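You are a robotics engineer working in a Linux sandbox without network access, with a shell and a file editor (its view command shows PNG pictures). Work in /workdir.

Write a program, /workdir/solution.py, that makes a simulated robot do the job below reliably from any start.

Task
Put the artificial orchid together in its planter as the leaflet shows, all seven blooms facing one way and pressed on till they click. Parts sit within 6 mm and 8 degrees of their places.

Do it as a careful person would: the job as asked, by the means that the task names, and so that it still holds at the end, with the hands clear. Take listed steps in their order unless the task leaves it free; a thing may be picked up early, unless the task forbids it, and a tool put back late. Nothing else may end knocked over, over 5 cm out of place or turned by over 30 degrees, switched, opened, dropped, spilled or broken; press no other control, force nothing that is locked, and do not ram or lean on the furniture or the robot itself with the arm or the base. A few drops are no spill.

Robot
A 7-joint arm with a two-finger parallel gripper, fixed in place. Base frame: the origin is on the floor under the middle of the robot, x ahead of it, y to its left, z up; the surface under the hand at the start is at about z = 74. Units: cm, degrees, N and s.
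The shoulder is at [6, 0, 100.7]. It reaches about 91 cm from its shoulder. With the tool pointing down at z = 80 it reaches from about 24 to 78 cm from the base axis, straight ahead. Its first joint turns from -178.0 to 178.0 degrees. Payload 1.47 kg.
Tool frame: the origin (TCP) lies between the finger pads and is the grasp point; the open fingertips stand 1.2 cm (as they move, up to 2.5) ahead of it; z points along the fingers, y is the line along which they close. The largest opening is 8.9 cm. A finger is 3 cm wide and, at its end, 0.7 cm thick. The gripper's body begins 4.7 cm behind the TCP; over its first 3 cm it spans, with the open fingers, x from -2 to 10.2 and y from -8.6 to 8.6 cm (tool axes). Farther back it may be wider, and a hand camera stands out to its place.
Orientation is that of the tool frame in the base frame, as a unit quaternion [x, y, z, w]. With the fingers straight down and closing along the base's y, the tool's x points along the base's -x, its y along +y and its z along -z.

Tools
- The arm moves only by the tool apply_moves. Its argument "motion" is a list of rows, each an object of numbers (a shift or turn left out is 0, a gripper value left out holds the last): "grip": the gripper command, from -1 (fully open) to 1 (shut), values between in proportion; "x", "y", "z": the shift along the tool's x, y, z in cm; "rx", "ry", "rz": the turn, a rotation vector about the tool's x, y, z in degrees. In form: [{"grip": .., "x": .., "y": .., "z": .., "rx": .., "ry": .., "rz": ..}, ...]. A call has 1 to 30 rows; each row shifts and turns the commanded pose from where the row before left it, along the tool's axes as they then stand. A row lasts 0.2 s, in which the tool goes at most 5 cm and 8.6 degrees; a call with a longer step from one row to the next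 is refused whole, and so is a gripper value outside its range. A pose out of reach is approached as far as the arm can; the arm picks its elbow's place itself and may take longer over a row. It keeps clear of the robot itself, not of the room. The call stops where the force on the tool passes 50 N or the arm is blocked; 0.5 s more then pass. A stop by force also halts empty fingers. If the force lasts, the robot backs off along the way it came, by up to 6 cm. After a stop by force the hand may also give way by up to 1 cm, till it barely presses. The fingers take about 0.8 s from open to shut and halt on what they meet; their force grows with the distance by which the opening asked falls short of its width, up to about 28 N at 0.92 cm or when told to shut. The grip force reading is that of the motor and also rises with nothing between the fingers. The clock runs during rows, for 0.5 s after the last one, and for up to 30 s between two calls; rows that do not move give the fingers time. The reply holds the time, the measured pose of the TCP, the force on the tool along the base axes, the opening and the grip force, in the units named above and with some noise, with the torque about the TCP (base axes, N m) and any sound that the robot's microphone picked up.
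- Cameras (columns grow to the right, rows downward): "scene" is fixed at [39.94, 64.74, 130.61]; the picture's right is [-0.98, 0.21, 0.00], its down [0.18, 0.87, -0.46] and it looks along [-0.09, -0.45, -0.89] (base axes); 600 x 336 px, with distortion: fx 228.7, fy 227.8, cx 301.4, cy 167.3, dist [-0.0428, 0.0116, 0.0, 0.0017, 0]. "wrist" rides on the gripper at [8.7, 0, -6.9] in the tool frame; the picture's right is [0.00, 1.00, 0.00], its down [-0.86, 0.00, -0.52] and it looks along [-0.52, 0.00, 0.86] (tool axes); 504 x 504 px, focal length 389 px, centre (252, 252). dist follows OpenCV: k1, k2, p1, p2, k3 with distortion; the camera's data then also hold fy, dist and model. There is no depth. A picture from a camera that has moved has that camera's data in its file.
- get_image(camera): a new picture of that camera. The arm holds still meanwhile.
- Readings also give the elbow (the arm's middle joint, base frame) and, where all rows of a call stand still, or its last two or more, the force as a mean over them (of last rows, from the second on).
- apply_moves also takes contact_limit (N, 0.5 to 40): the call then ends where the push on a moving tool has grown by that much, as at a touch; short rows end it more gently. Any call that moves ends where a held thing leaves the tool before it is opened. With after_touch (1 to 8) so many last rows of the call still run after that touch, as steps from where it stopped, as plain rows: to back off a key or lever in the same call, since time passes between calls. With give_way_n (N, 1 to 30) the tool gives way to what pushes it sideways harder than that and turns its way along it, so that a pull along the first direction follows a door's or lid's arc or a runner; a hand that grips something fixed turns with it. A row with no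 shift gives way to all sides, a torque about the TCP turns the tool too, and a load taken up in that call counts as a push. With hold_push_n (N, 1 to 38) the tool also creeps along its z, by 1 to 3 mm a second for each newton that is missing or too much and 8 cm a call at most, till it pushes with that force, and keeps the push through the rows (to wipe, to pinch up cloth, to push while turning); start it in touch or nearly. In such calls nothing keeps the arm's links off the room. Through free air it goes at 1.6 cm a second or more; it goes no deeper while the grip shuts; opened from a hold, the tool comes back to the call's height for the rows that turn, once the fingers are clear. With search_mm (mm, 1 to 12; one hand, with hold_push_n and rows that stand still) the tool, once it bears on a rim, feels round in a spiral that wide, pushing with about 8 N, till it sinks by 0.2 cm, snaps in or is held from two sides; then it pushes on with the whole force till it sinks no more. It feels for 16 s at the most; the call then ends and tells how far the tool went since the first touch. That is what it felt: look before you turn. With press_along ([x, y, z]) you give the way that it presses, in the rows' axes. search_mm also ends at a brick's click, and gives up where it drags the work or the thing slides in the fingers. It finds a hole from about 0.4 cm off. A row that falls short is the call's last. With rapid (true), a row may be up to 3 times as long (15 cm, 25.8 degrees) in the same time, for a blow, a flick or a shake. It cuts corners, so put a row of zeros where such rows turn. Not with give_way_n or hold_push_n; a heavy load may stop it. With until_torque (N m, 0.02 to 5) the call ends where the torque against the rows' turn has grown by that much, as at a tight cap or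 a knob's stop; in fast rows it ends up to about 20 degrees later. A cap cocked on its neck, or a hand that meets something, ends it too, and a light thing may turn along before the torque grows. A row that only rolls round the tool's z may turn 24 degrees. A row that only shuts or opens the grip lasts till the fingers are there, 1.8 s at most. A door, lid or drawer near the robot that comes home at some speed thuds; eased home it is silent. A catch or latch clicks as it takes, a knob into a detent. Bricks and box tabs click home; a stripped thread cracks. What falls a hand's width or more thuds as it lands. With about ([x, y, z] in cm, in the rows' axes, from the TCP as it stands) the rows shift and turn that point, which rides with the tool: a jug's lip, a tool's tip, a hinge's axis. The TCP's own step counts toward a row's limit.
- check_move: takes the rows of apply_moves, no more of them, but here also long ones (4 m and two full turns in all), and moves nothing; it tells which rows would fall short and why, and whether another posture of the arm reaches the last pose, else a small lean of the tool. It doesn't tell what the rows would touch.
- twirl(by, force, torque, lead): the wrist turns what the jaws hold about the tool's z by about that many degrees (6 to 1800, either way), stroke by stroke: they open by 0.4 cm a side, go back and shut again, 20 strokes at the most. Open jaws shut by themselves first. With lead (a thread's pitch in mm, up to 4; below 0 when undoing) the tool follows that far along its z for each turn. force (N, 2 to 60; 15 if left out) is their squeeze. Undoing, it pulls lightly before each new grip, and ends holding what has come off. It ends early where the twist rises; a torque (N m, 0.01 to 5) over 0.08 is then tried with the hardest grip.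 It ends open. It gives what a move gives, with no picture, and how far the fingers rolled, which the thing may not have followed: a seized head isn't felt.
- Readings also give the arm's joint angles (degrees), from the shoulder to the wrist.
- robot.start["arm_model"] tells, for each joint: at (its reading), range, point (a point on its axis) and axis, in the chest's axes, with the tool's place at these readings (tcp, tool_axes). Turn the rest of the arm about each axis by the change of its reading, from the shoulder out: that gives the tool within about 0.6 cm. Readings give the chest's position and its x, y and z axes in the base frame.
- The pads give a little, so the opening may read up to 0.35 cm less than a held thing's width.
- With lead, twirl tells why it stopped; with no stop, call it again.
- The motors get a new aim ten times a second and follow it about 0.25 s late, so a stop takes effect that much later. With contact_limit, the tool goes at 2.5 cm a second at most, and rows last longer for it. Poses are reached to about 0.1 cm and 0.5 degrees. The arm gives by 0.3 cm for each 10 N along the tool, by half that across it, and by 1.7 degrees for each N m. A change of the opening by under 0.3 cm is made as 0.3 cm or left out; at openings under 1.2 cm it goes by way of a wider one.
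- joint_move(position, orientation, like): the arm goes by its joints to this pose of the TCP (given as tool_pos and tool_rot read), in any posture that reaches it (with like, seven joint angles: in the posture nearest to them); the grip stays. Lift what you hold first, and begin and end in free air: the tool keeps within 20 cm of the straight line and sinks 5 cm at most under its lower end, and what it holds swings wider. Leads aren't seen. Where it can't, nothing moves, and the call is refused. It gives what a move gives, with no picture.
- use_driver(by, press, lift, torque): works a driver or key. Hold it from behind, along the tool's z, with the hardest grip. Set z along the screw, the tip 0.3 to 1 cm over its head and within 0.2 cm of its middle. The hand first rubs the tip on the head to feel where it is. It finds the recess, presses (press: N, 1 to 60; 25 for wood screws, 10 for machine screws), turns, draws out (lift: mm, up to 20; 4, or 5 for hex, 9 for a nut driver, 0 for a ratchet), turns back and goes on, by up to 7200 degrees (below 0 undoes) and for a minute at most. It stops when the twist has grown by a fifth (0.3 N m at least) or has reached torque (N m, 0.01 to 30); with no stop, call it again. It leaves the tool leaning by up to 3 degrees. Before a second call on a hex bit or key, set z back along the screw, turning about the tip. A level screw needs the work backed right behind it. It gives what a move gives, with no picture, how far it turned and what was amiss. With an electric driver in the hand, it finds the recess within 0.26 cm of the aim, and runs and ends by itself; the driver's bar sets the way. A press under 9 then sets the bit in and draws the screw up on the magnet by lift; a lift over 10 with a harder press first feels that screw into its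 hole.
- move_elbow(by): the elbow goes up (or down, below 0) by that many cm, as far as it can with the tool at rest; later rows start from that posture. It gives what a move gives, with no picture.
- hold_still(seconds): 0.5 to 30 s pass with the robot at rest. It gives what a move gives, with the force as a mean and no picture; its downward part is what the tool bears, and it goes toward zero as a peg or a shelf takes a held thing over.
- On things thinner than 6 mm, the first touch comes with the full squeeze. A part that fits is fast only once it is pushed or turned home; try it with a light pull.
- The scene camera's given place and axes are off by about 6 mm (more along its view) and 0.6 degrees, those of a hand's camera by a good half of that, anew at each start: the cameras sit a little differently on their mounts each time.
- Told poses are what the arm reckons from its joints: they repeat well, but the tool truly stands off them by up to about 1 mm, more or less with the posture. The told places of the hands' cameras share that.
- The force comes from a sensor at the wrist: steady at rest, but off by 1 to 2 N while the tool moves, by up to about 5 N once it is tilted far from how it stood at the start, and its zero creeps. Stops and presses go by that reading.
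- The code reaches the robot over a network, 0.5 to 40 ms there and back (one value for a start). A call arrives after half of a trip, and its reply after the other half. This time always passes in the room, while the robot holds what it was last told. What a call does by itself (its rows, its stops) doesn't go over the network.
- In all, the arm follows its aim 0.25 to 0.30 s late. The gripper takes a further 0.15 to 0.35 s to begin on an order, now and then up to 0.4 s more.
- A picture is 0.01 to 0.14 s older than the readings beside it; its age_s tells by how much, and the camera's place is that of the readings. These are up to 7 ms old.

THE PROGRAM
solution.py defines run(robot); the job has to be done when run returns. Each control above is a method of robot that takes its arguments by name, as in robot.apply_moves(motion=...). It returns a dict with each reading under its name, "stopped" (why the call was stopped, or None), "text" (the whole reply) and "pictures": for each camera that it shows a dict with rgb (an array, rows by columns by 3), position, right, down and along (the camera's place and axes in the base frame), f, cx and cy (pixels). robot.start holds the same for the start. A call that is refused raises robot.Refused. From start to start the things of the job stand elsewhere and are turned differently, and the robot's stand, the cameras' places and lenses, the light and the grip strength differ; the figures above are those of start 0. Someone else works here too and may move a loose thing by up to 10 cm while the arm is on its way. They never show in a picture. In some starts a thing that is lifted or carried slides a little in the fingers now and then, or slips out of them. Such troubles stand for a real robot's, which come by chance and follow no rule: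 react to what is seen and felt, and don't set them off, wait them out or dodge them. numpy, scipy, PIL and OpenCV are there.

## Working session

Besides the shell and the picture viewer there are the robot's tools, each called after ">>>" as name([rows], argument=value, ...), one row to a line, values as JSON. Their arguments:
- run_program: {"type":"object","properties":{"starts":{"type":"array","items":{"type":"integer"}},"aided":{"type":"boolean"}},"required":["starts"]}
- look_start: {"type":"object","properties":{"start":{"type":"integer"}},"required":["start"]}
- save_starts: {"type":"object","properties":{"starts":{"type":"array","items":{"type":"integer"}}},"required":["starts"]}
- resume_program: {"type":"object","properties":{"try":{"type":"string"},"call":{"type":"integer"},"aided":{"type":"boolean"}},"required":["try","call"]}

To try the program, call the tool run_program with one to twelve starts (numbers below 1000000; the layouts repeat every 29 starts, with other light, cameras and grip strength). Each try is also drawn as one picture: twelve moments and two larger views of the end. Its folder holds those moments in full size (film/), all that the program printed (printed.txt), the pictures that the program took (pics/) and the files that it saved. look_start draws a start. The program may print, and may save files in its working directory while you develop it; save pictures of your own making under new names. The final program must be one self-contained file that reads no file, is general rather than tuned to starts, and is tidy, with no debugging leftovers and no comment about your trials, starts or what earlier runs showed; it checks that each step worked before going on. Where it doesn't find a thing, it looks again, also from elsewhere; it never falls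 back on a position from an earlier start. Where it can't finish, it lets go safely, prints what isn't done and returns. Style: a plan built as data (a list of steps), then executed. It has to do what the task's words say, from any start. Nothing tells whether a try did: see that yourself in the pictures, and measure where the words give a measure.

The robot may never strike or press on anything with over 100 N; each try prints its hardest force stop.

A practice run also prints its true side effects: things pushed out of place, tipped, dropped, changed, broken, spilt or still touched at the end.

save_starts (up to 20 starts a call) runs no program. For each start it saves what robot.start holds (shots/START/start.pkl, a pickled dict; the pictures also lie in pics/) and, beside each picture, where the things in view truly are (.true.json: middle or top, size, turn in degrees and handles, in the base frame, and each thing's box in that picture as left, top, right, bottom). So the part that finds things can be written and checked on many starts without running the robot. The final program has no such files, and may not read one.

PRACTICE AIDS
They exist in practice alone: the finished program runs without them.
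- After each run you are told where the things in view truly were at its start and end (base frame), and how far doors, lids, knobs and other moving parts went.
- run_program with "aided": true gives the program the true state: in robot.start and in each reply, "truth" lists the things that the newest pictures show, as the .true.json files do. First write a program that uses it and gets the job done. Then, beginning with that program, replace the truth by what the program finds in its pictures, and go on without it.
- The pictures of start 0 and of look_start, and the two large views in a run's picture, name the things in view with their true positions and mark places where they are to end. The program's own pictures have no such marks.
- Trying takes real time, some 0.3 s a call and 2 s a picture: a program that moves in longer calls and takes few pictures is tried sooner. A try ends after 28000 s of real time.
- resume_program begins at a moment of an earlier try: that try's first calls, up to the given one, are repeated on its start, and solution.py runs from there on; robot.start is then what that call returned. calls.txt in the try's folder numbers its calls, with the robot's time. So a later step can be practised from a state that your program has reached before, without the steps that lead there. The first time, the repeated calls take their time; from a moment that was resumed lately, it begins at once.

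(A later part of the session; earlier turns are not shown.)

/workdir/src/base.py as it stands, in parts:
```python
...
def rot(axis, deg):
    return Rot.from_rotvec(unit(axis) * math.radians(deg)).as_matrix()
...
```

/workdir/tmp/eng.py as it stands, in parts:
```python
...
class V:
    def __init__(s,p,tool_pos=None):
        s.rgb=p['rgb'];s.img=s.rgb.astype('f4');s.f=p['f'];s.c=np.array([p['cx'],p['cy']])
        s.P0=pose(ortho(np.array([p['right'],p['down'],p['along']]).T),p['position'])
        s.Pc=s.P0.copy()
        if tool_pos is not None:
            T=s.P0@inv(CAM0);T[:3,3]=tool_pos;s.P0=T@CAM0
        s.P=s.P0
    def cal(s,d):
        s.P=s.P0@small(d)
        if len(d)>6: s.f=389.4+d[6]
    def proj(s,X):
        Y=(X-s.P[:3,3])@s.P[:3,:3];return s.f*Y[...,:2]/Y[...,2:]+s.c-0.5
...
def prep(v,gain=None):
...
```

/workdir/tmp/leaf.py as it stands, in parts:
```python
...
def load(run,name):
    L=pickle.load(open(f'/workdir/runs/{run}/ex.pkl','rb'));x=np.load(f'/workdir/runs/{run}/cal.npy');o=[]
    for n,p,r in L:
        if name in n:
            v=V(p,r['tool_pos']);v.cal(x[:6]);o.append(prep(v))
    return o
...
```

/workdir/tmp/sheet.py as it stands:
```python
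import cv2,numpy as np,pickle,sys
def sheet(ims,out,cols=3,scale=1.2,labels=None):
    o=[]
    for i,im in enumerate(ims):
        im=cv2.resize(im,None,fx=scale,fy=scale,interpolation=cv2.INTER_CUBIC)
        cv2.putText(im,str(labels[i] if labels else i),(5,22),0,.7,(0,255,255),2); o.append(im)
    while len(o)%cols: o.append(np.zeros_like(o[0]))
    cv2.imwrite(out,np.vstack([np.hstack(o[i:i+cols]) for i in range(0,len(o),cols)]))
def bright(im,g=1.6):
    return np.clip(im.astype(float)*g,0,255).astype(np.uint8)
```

View /workdir/tmp/a.png

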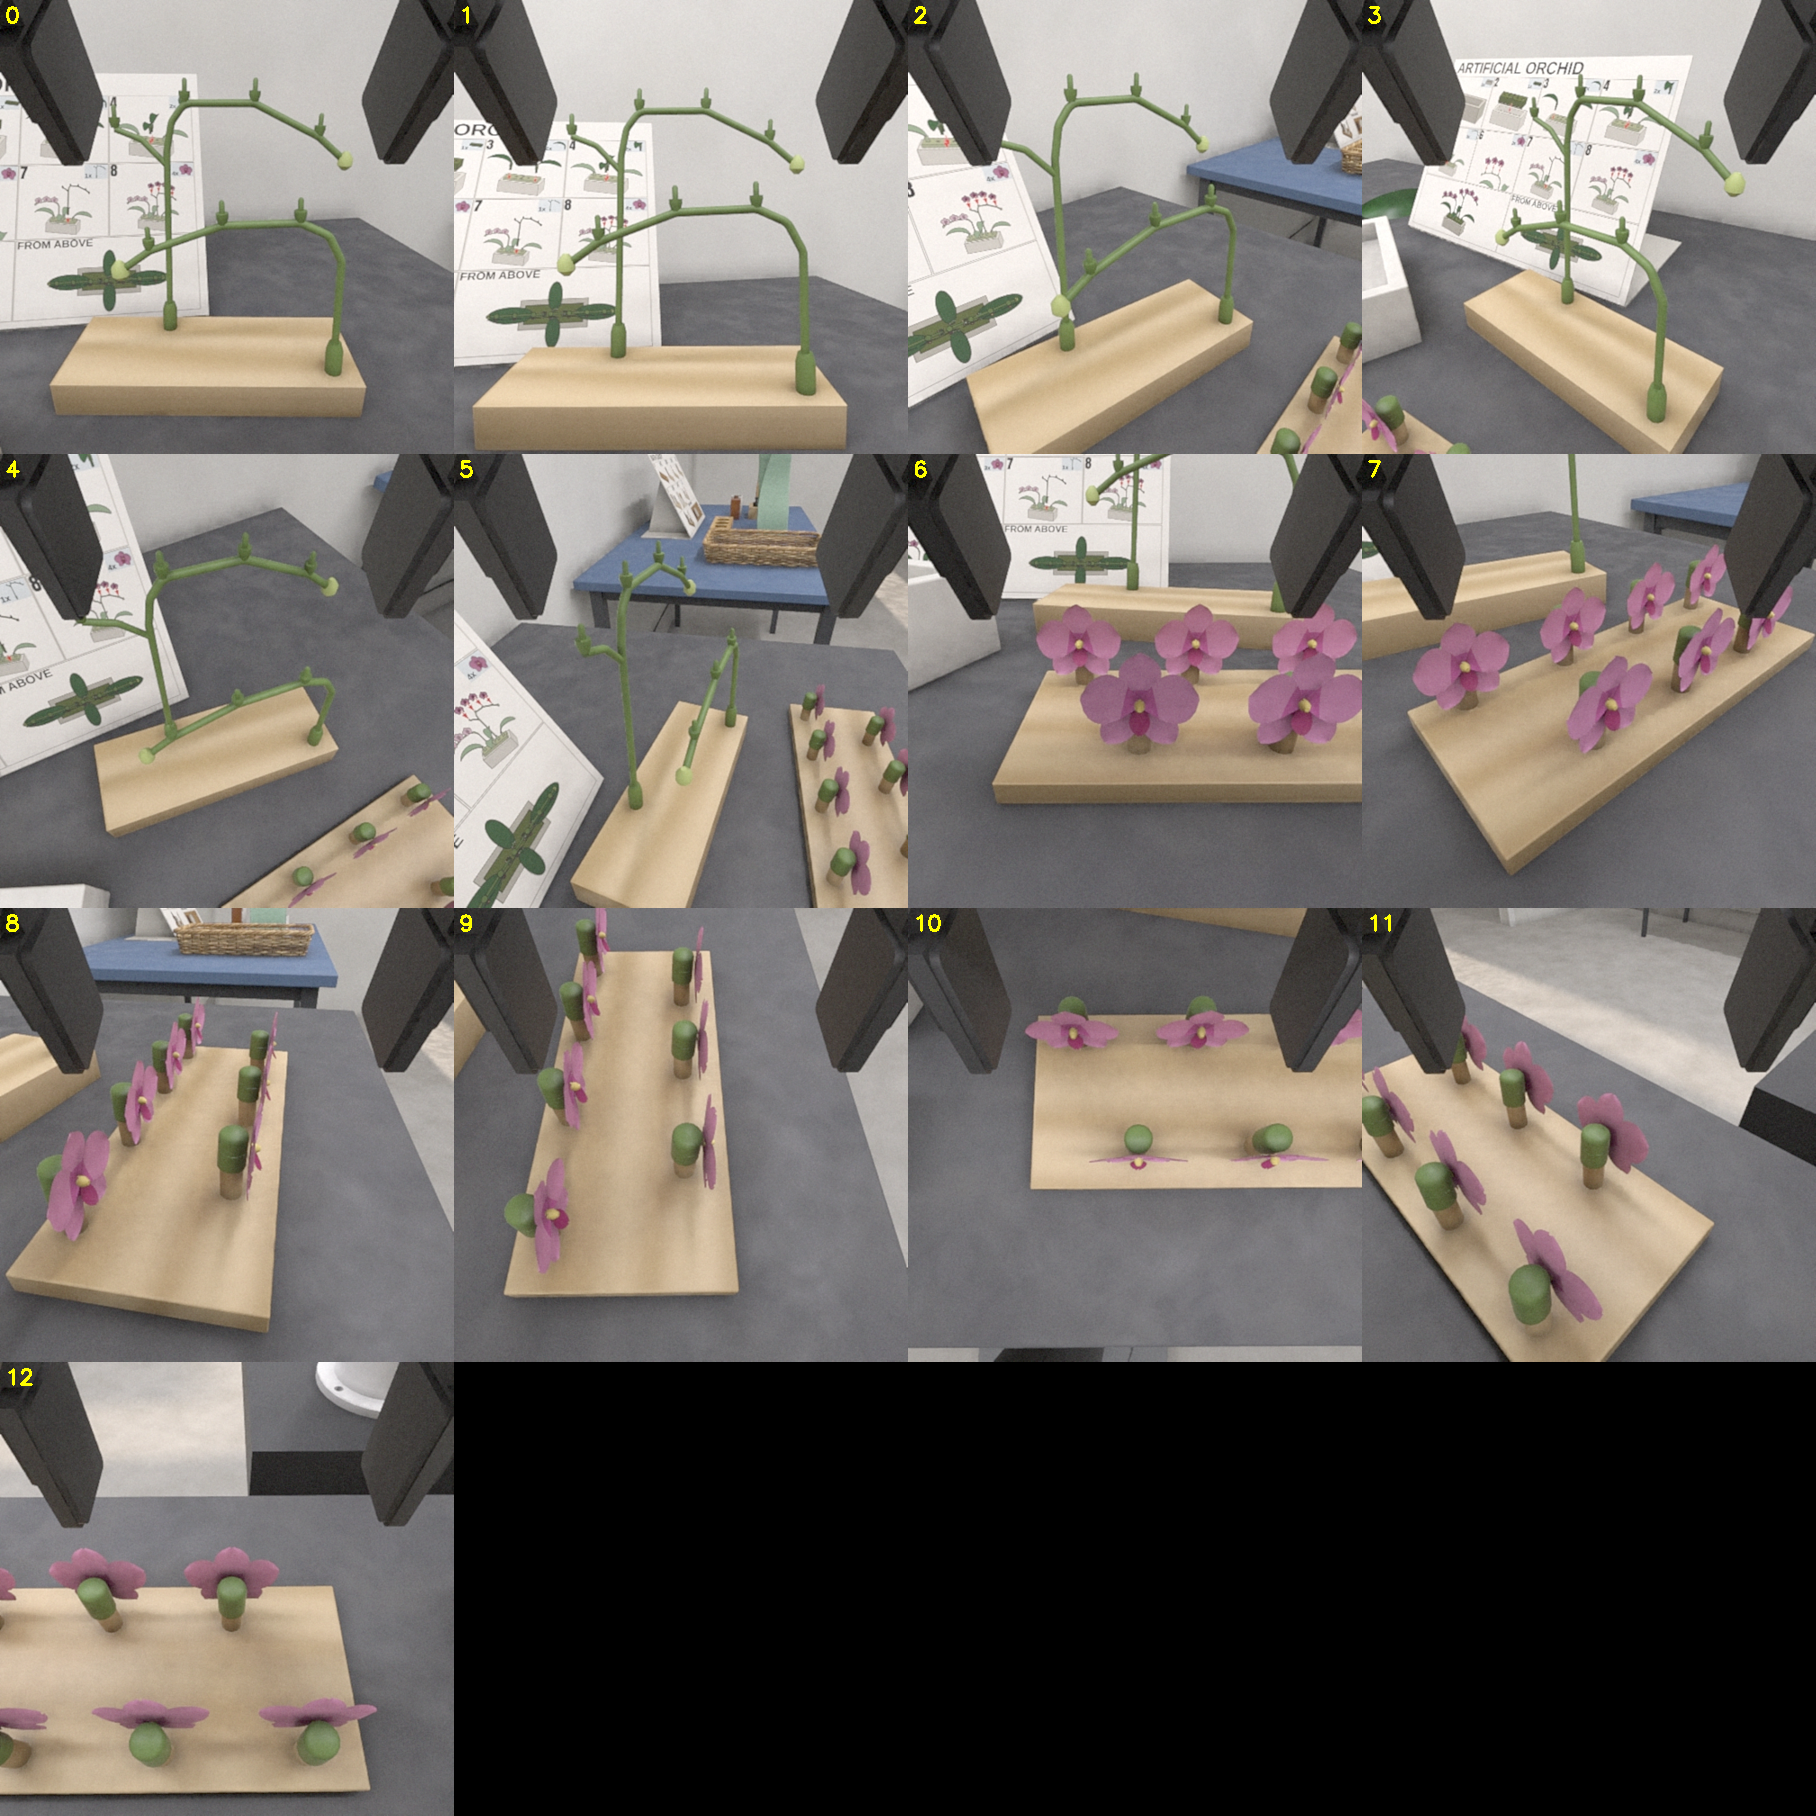

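```bash
cd /workdir; cat >> tmp/eng.py <<'E'
def load(run,name):
    L=pickle.load(open(f'/workdir/runs/{run}/ex.pkl','rb'));x=np.load(f'/workdir/runs/{run}/cal.npy');o=[]
    for n,p,r in L:
        if name in n:
            v=V(p,r['tool_pos']);v.cal(x[:6]);o.append(prep(v))
    return o
def rectify(v,o,ex,ey,xr,yr,S=25,step=1,g=.7):
    xx,yy=np.meshgrid(np.arange(xr[0]*S,xr[1]*S)/S,np.arange(yr[1]*S,yr[0]*S,-1)/S)
    uv=v.proj(np.array(o)+xx[...,None]*np.array(ex)+yy[...,None]*np.array(ey))
    im=cv2.remap(v.rgb[:,:,::-1].copy(),uv[...,0].astype('f4'),uv[...,1].astype('f4'),cv2.INTER_CUBIC);im=((im/255.)**g*255).astype('u1')
    for x in np.arange(math.ceil(xr[0]),xr[1],step):
        for y in np.arange(math.ceil(yr[0]),yr[1],step): cv2.circle(im,(int((x-xr[0])*S),int((yr[1]-y)*S)),1,(0,0,255),-1)
    for x in np.arange(math.ceil(xr[0]),xr[1],step): cv2.putText(im,f'{x:g}',(int((x-xr[0])*S)-6,im.shape[0]-4),0,.33,(0,0,255))
    for y in np.arange(math.ceil(yr[0]),yr[1],step): cv2.putText(im,f'{y:g}',(0,int((yr[1]-y)*S)+4),0,.33,(0,0,255))
    return im
E
cat > tmp/t.py <<'E'
exec(open('/workdir/tmp/eng.py').read())
vs=load('008_start6','spike');e=rot([0,0,1],-101)[:,0]
a=rectify(vs[1],[50.1,-19.2,77],e,[0,0,1],(-12,12),(-2,24),26)
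b=rectify(vs[1],[55.7,-19.9,77],e,[0,0,1],(-12,12),(-2,24),26)
vb=load('008_start6','bloom')
c=rectify(vb[0],[31.6,-14.9,77],[0,-1,0],[0,0,1],(-3,3),(-2.3,4.46),100,.5)
d=rectify(vb[2],[32.3,-14.9,77],[-1,0,0],[0,0,1],(-3,3),(-2.3,4.46),100,.5)
vp=load('008_start6','planter');R=rot([0,0,1],62)
f=rectify(vp[3],[47.6,7.5,81],R[:,0],R[:,1],(-12,12),(-7,7),26)
g=rectify(vs[4],[53.2,-17.9,77],e,np.cross([0,0,1],e),(-12,12),(-7,7),26)
H=min(x.shape[0] for x in (a,b,c,d))
top=np.hstack([x[:H] for x in (a,b,c)]);bot=np.hstack([np.vstack([f,np.zeros((H-f.shape[0],f.shape[1],3),'u1')]),np.vstack([g,np.zeros((H-f.shape[0],f.shape[1],3),'u1')]),d[:H]])
cv2.imwrite('tmp/a.png',np.vstack([top,bot]))
E
python3 tmp/t.py
```

```text
(no output)
```

View /workdir/tmp/a.png

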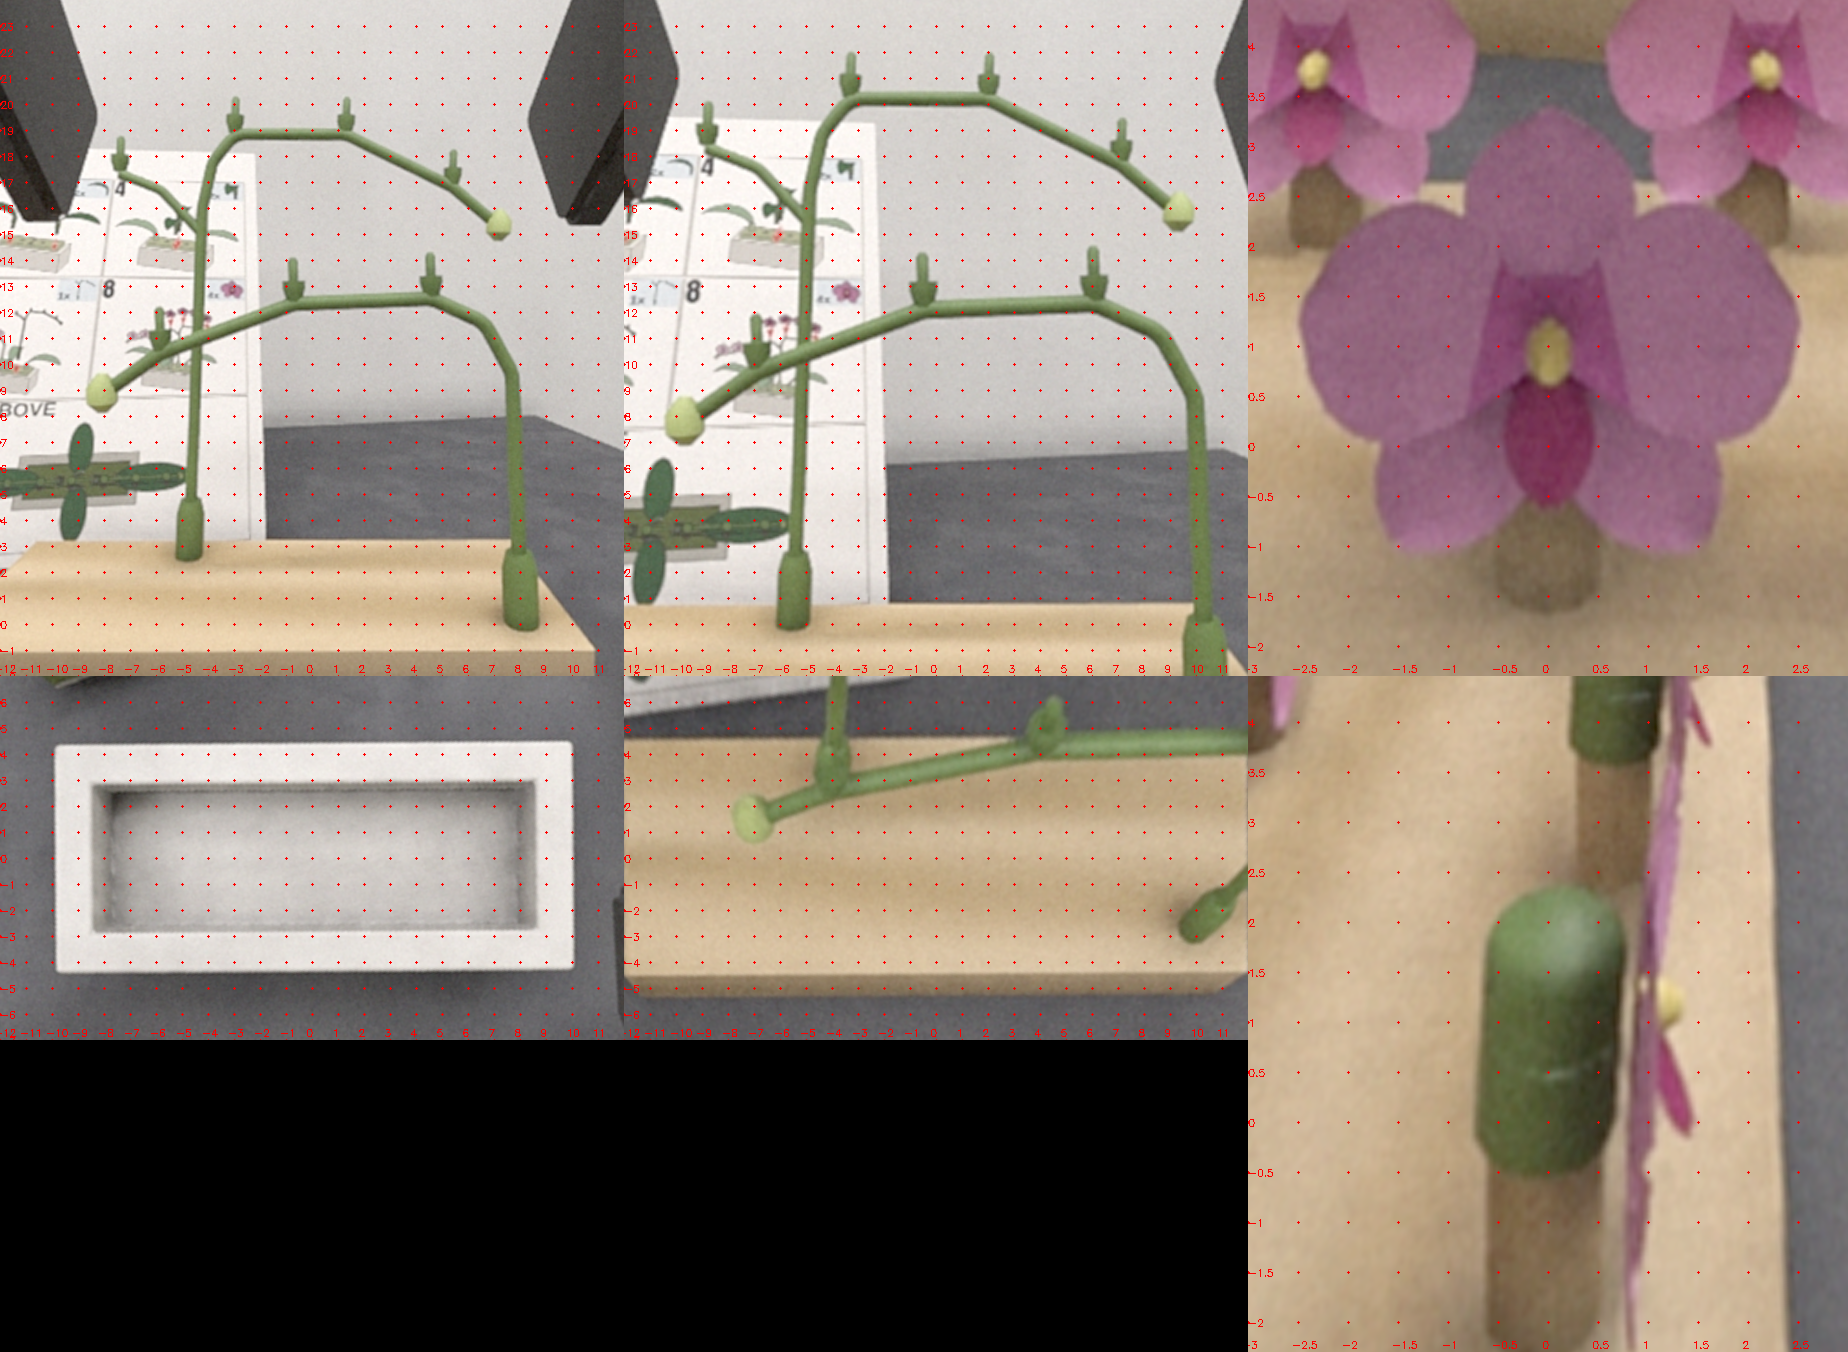

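```bash
cd /workdir; ls; ls src tmp runs; cat src/base.py src/kin.py
```

```text
pics
runs
shots
solution.py
src
start0
tmp
runs:
002_start1
004_start16
005_start16
006_start0
007_start12
007_start6
008_start6

src:
base.py
ex1.py
ex2.py
ex3.py
ex4.py
ex5.py
kin.py

tmp:
a.png
b.png
c.png
cal.py
d.png
eng.py
leaf.pkl
leaf.py
long.png
m1.png
m2.png
m3.png
mont.py
s0.png
sheet.py
short.png
t.py
tab.py
import math
import numpy as np
import cv2
from scipy.spatial.transform import Rotation as Rot

def unit(v):
    v = np.asarray(v, float)
    return v / np.linalg.norm(v)
def rot(axis, deg):
    return Rot.from_rotvec(unit(axis) * math.radians(deg)).as_matrix()
def pose(R, p):
    T = np.eye(4); T[:3, :3] = R; T[:3, 3] = p
    return T
def inv(T):
    return pose(T[:3, :3].T, -T[:3, :3].T @ T[:3, 3])
DOWN = np.diag([-1., 1, -1])
CAM = pose(np.array([[0, 1, 0], [-0.8563, 0, -0.5164], [-0.5164, 0, 0.8563]]).T, [8.6, 0, -6.95])
def tool_of(r):
    return pose(Rot.from_quat(r['tool_rot']).as_matrix(), r['tool_pos'])
def look_pose(eye, target, up_hint=None):
    a = unit(np.subtract(target, eye))
    if up_hint is None: up_hint = [0,0,1]
    r = unit(np.cross(a, up_hint)); d = np.cross(a, r)
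    return pose(np.array([r, d, a]).T, eye) @ inv(CAM)
class Arm:
    def __init__(s, robot):
        s.robot = robot; s.r = robot.start; s.cmd = tool_of(s.r); s.grip = -1
    def rows(s, T, cm=4.5, deg=8, start=None):
        A = s.cmd if start is None else start
        rv = Rot.from_matrix(A[:3, :3].T @ T[:3, :3]).as_rotvec()
        d = T[:3, 3] - A[:3, 3]
        n = max(1, math.ceil(np.linalg.norm(d) / cm), math.ceil(math.degrees(np.linalg.norm(rv)) / deg))
        out = []; P = A
        for i in range(1, n + 1):
            Q = pose(A[:3, :3] @ Rot.from_rotvec(rv * i / n).as_matrix(), A[:3, 3] + d * i / n)
            D = inv(P) @ Q; w = np.degrees(Rot.from_matrix(D[:3, :3]).as_rotvec())
            out.append(dict(x=D[0, 3], y=D[1, 3], z=D[2, 3], rx=w[0], ry=w[1], rz=w[2], grip=s.grip)); P = Q
        return [{k: float(v) for k, v in r.items()} for r in out]
    def go(s, T, cm=4.5, deg=8, **kw):
        s.cmd = tool_of(s.r)
        rows = s.rows(T, cm, deg)
        for i in range(0, len(rows), 30):
            s.r = s.robot.apply_moves(motion=rows[i:i + 30], **kw)
            if s.r['stopped']: print('STOP', s.r['stopped']); break
        return s.r
    def joint(s, T, like=None):
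        kw = {} if like is None else dict(like=[float(x) for x in like])
        s.r = s.robot.joint_move(position=[float(x) for x in T[:3, 3]], orientation=[float(x) for x in Rot.from_matrix(T[:3, :3]).as_quat()], **kw)
        return s.r
# ---------------------------------------------------------------- arm kinematics
SHOULDER = np.array([6.0, 0.0, 100.7])
LINKS = [(0, 0, 0), (0, -90, 0), (0, 90, 29.3), (5.25, 90, 0), (7.75, 90, 34.25), (0, 90, 0), (7.6, -90, 24.7)]
LIMITS = np.array([[-175, 175], [-116, 118], [-175, 175], [-3, 181], [-175, 175], [-95, 178], [-175, 175.]])


def link_frames(q):
    """Frames (n, 7, 4, 4) of the seven links for joint angles (n, 7); the last is the tool's."""
    q = np.radians(np.atleast_2d(q))
    q[:, 3] = np.pi - q[:, 3]
    T = np.tile(pose(np.eye(3), SHOULDER), (len(q), 1, 1))
    out = []
    for i, (a, alpha, d) in enumerate(LINKS):
        ca, sa = math.cos(math.radians(alpha)), math.sin(math.radians(alpha))
        c, s = np.cos(q[:, i]), np.sin(q[:, i])
        A = np.zeros_like(T)
        A[:, 0, 0], A[:, 0, 1], A[:, 0, 3] = c, -s, a
        A[:, 1, 0], A[:, 1, 1], A[:, 1, 2], A[:, 1, 3] = s * ca, c * ca, -sa, -sa * d
        A[:, 2, 0], A[:, 2, 1], A[:, 2, 2], A[:, 2, 3] = s * sa, c * sa, ca, ca * d
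        A[:, 3, 3] = 1
        T = T @ A
        out.append(T)
    return np.stack(out, 1)


def dots(a, b):
    return np.einsum('...i,...i->...', a, b)


def postures(T, step=5.0):
    """All joint angles within the limits that put the tool at T, with the last joint on a grid."""
    q7 = np.radians(np.arange(-172.5, 173, step))
    x6 = np.outer(np.cos(q7), T[:3, 0]) - np.outer(np.sin(q7), T[:3, 1])
    z6 = np.cross(x6, T[:3, 2])
    reach = T[:3, 3] - 24.7 * T[:3, 2] - 7.6 * x6 - SHOULDER
    d = np.linalg.norm(reach, axis=1)
    upper, fore = math.hypot(29.3, 5.25), math.hypot(34.25, 7.75)
    cos_elbow = (upper ** 2 + fore ** 2 - d ** 2) / (2 * upper * fore)
    q4 = np.arccos(np.clip(cos_elbow, -1, 1)) - math.atan2(5.25, 29.3) - math.atan2(7.75, 34.25)
    # In the arm's plane (out, up) the wrist lies at w, and the forearm's axis points along f.
    f = np.stack([np.sin(q4), -np.cos(q4)], 1)
    w = np.array([5.25, 29.3]) + 34.25 * f + 7.75 * np.stack([np.cos(q4), np.sin(q4)], 1)
    w /= np.linalg.norm(w, axis=1, keepdims=True)
    f_along, f_across = dots(f, w), f[:, 0] * w[:, 1] - f[:, 1] * w[:, 0]
    u = reach / d[:, None]
    e1 = z6 - dots(z6, u)[:, None] * u
    size = np.linalg.norm(e1, axis=1) + 1e-9
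    e1 /= size[:, None]
    # The plane swivels about u till the forearm's axis is square to the sixth joint's.
    cos_swivel = -f_along * dots(z6, u) / (f_across * size + 1e-12)
    ok = (np.abs(cos_elbow) < 1) & (np.abs(cos_swivel) <= 1)
    q7, x6, z6, q4, w, u, e1, cos_swivel, f_along, f_across = (
        a[ok] for a in (q7, x6, z6, q4, w, u, e1, cos_swivel, f_along, f_across))
    found = []
    for side in (1, -1):
        v = cos_swivel[:, None] * e1 + side * np.sqrt(1 - cos_swivel ** 2)[:, None] * np.cross(u, e1)
        x3, z3 = w[:, :1] * u + w[:, 1:] * v, w[:, 1:] * u - w[:, :1] * v
        z5 = f_along[:, None] * u + f_across[:, None] * v
        x4 = np.cos(q4)[:, None] * x3 + np.sin(q4)[:, None] * z3
        x5 = np.cross(z5, z6)
        q5 = np.arctan2(dots(np.cross(x4, x5), z5), dots(x4, x5))
        q6 = np.arctan2(dots(np.cross(x5, x6), z6), dots(x5, x6))
        for flip in (1, -1):
            q1 = np.arctan2(flip * z3[:, 1], flip * z3[:, 0])
            q2 = flip * np.arccos(np.clip(z3[:, 2], -1, 1))
            x2 = np.stack([np.cos(q1) * np.cos(q2), np.sin(q1) * np.cos(q2), -np.sin(q2)], 1)
            q3 = np.arctan2(dots(np.cross(x2, x3), z3), dots(x2, x3))
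            found.append(np.degrees(np.stack([q1, q2, q3, np.pi - q4, q5, q6, q7], 1)))
    q = np.concatenate(found)
    return q[np.all((q > LIMITS[:, 0]) & (q < LIMITS[:, 1]), axis=1)]
```

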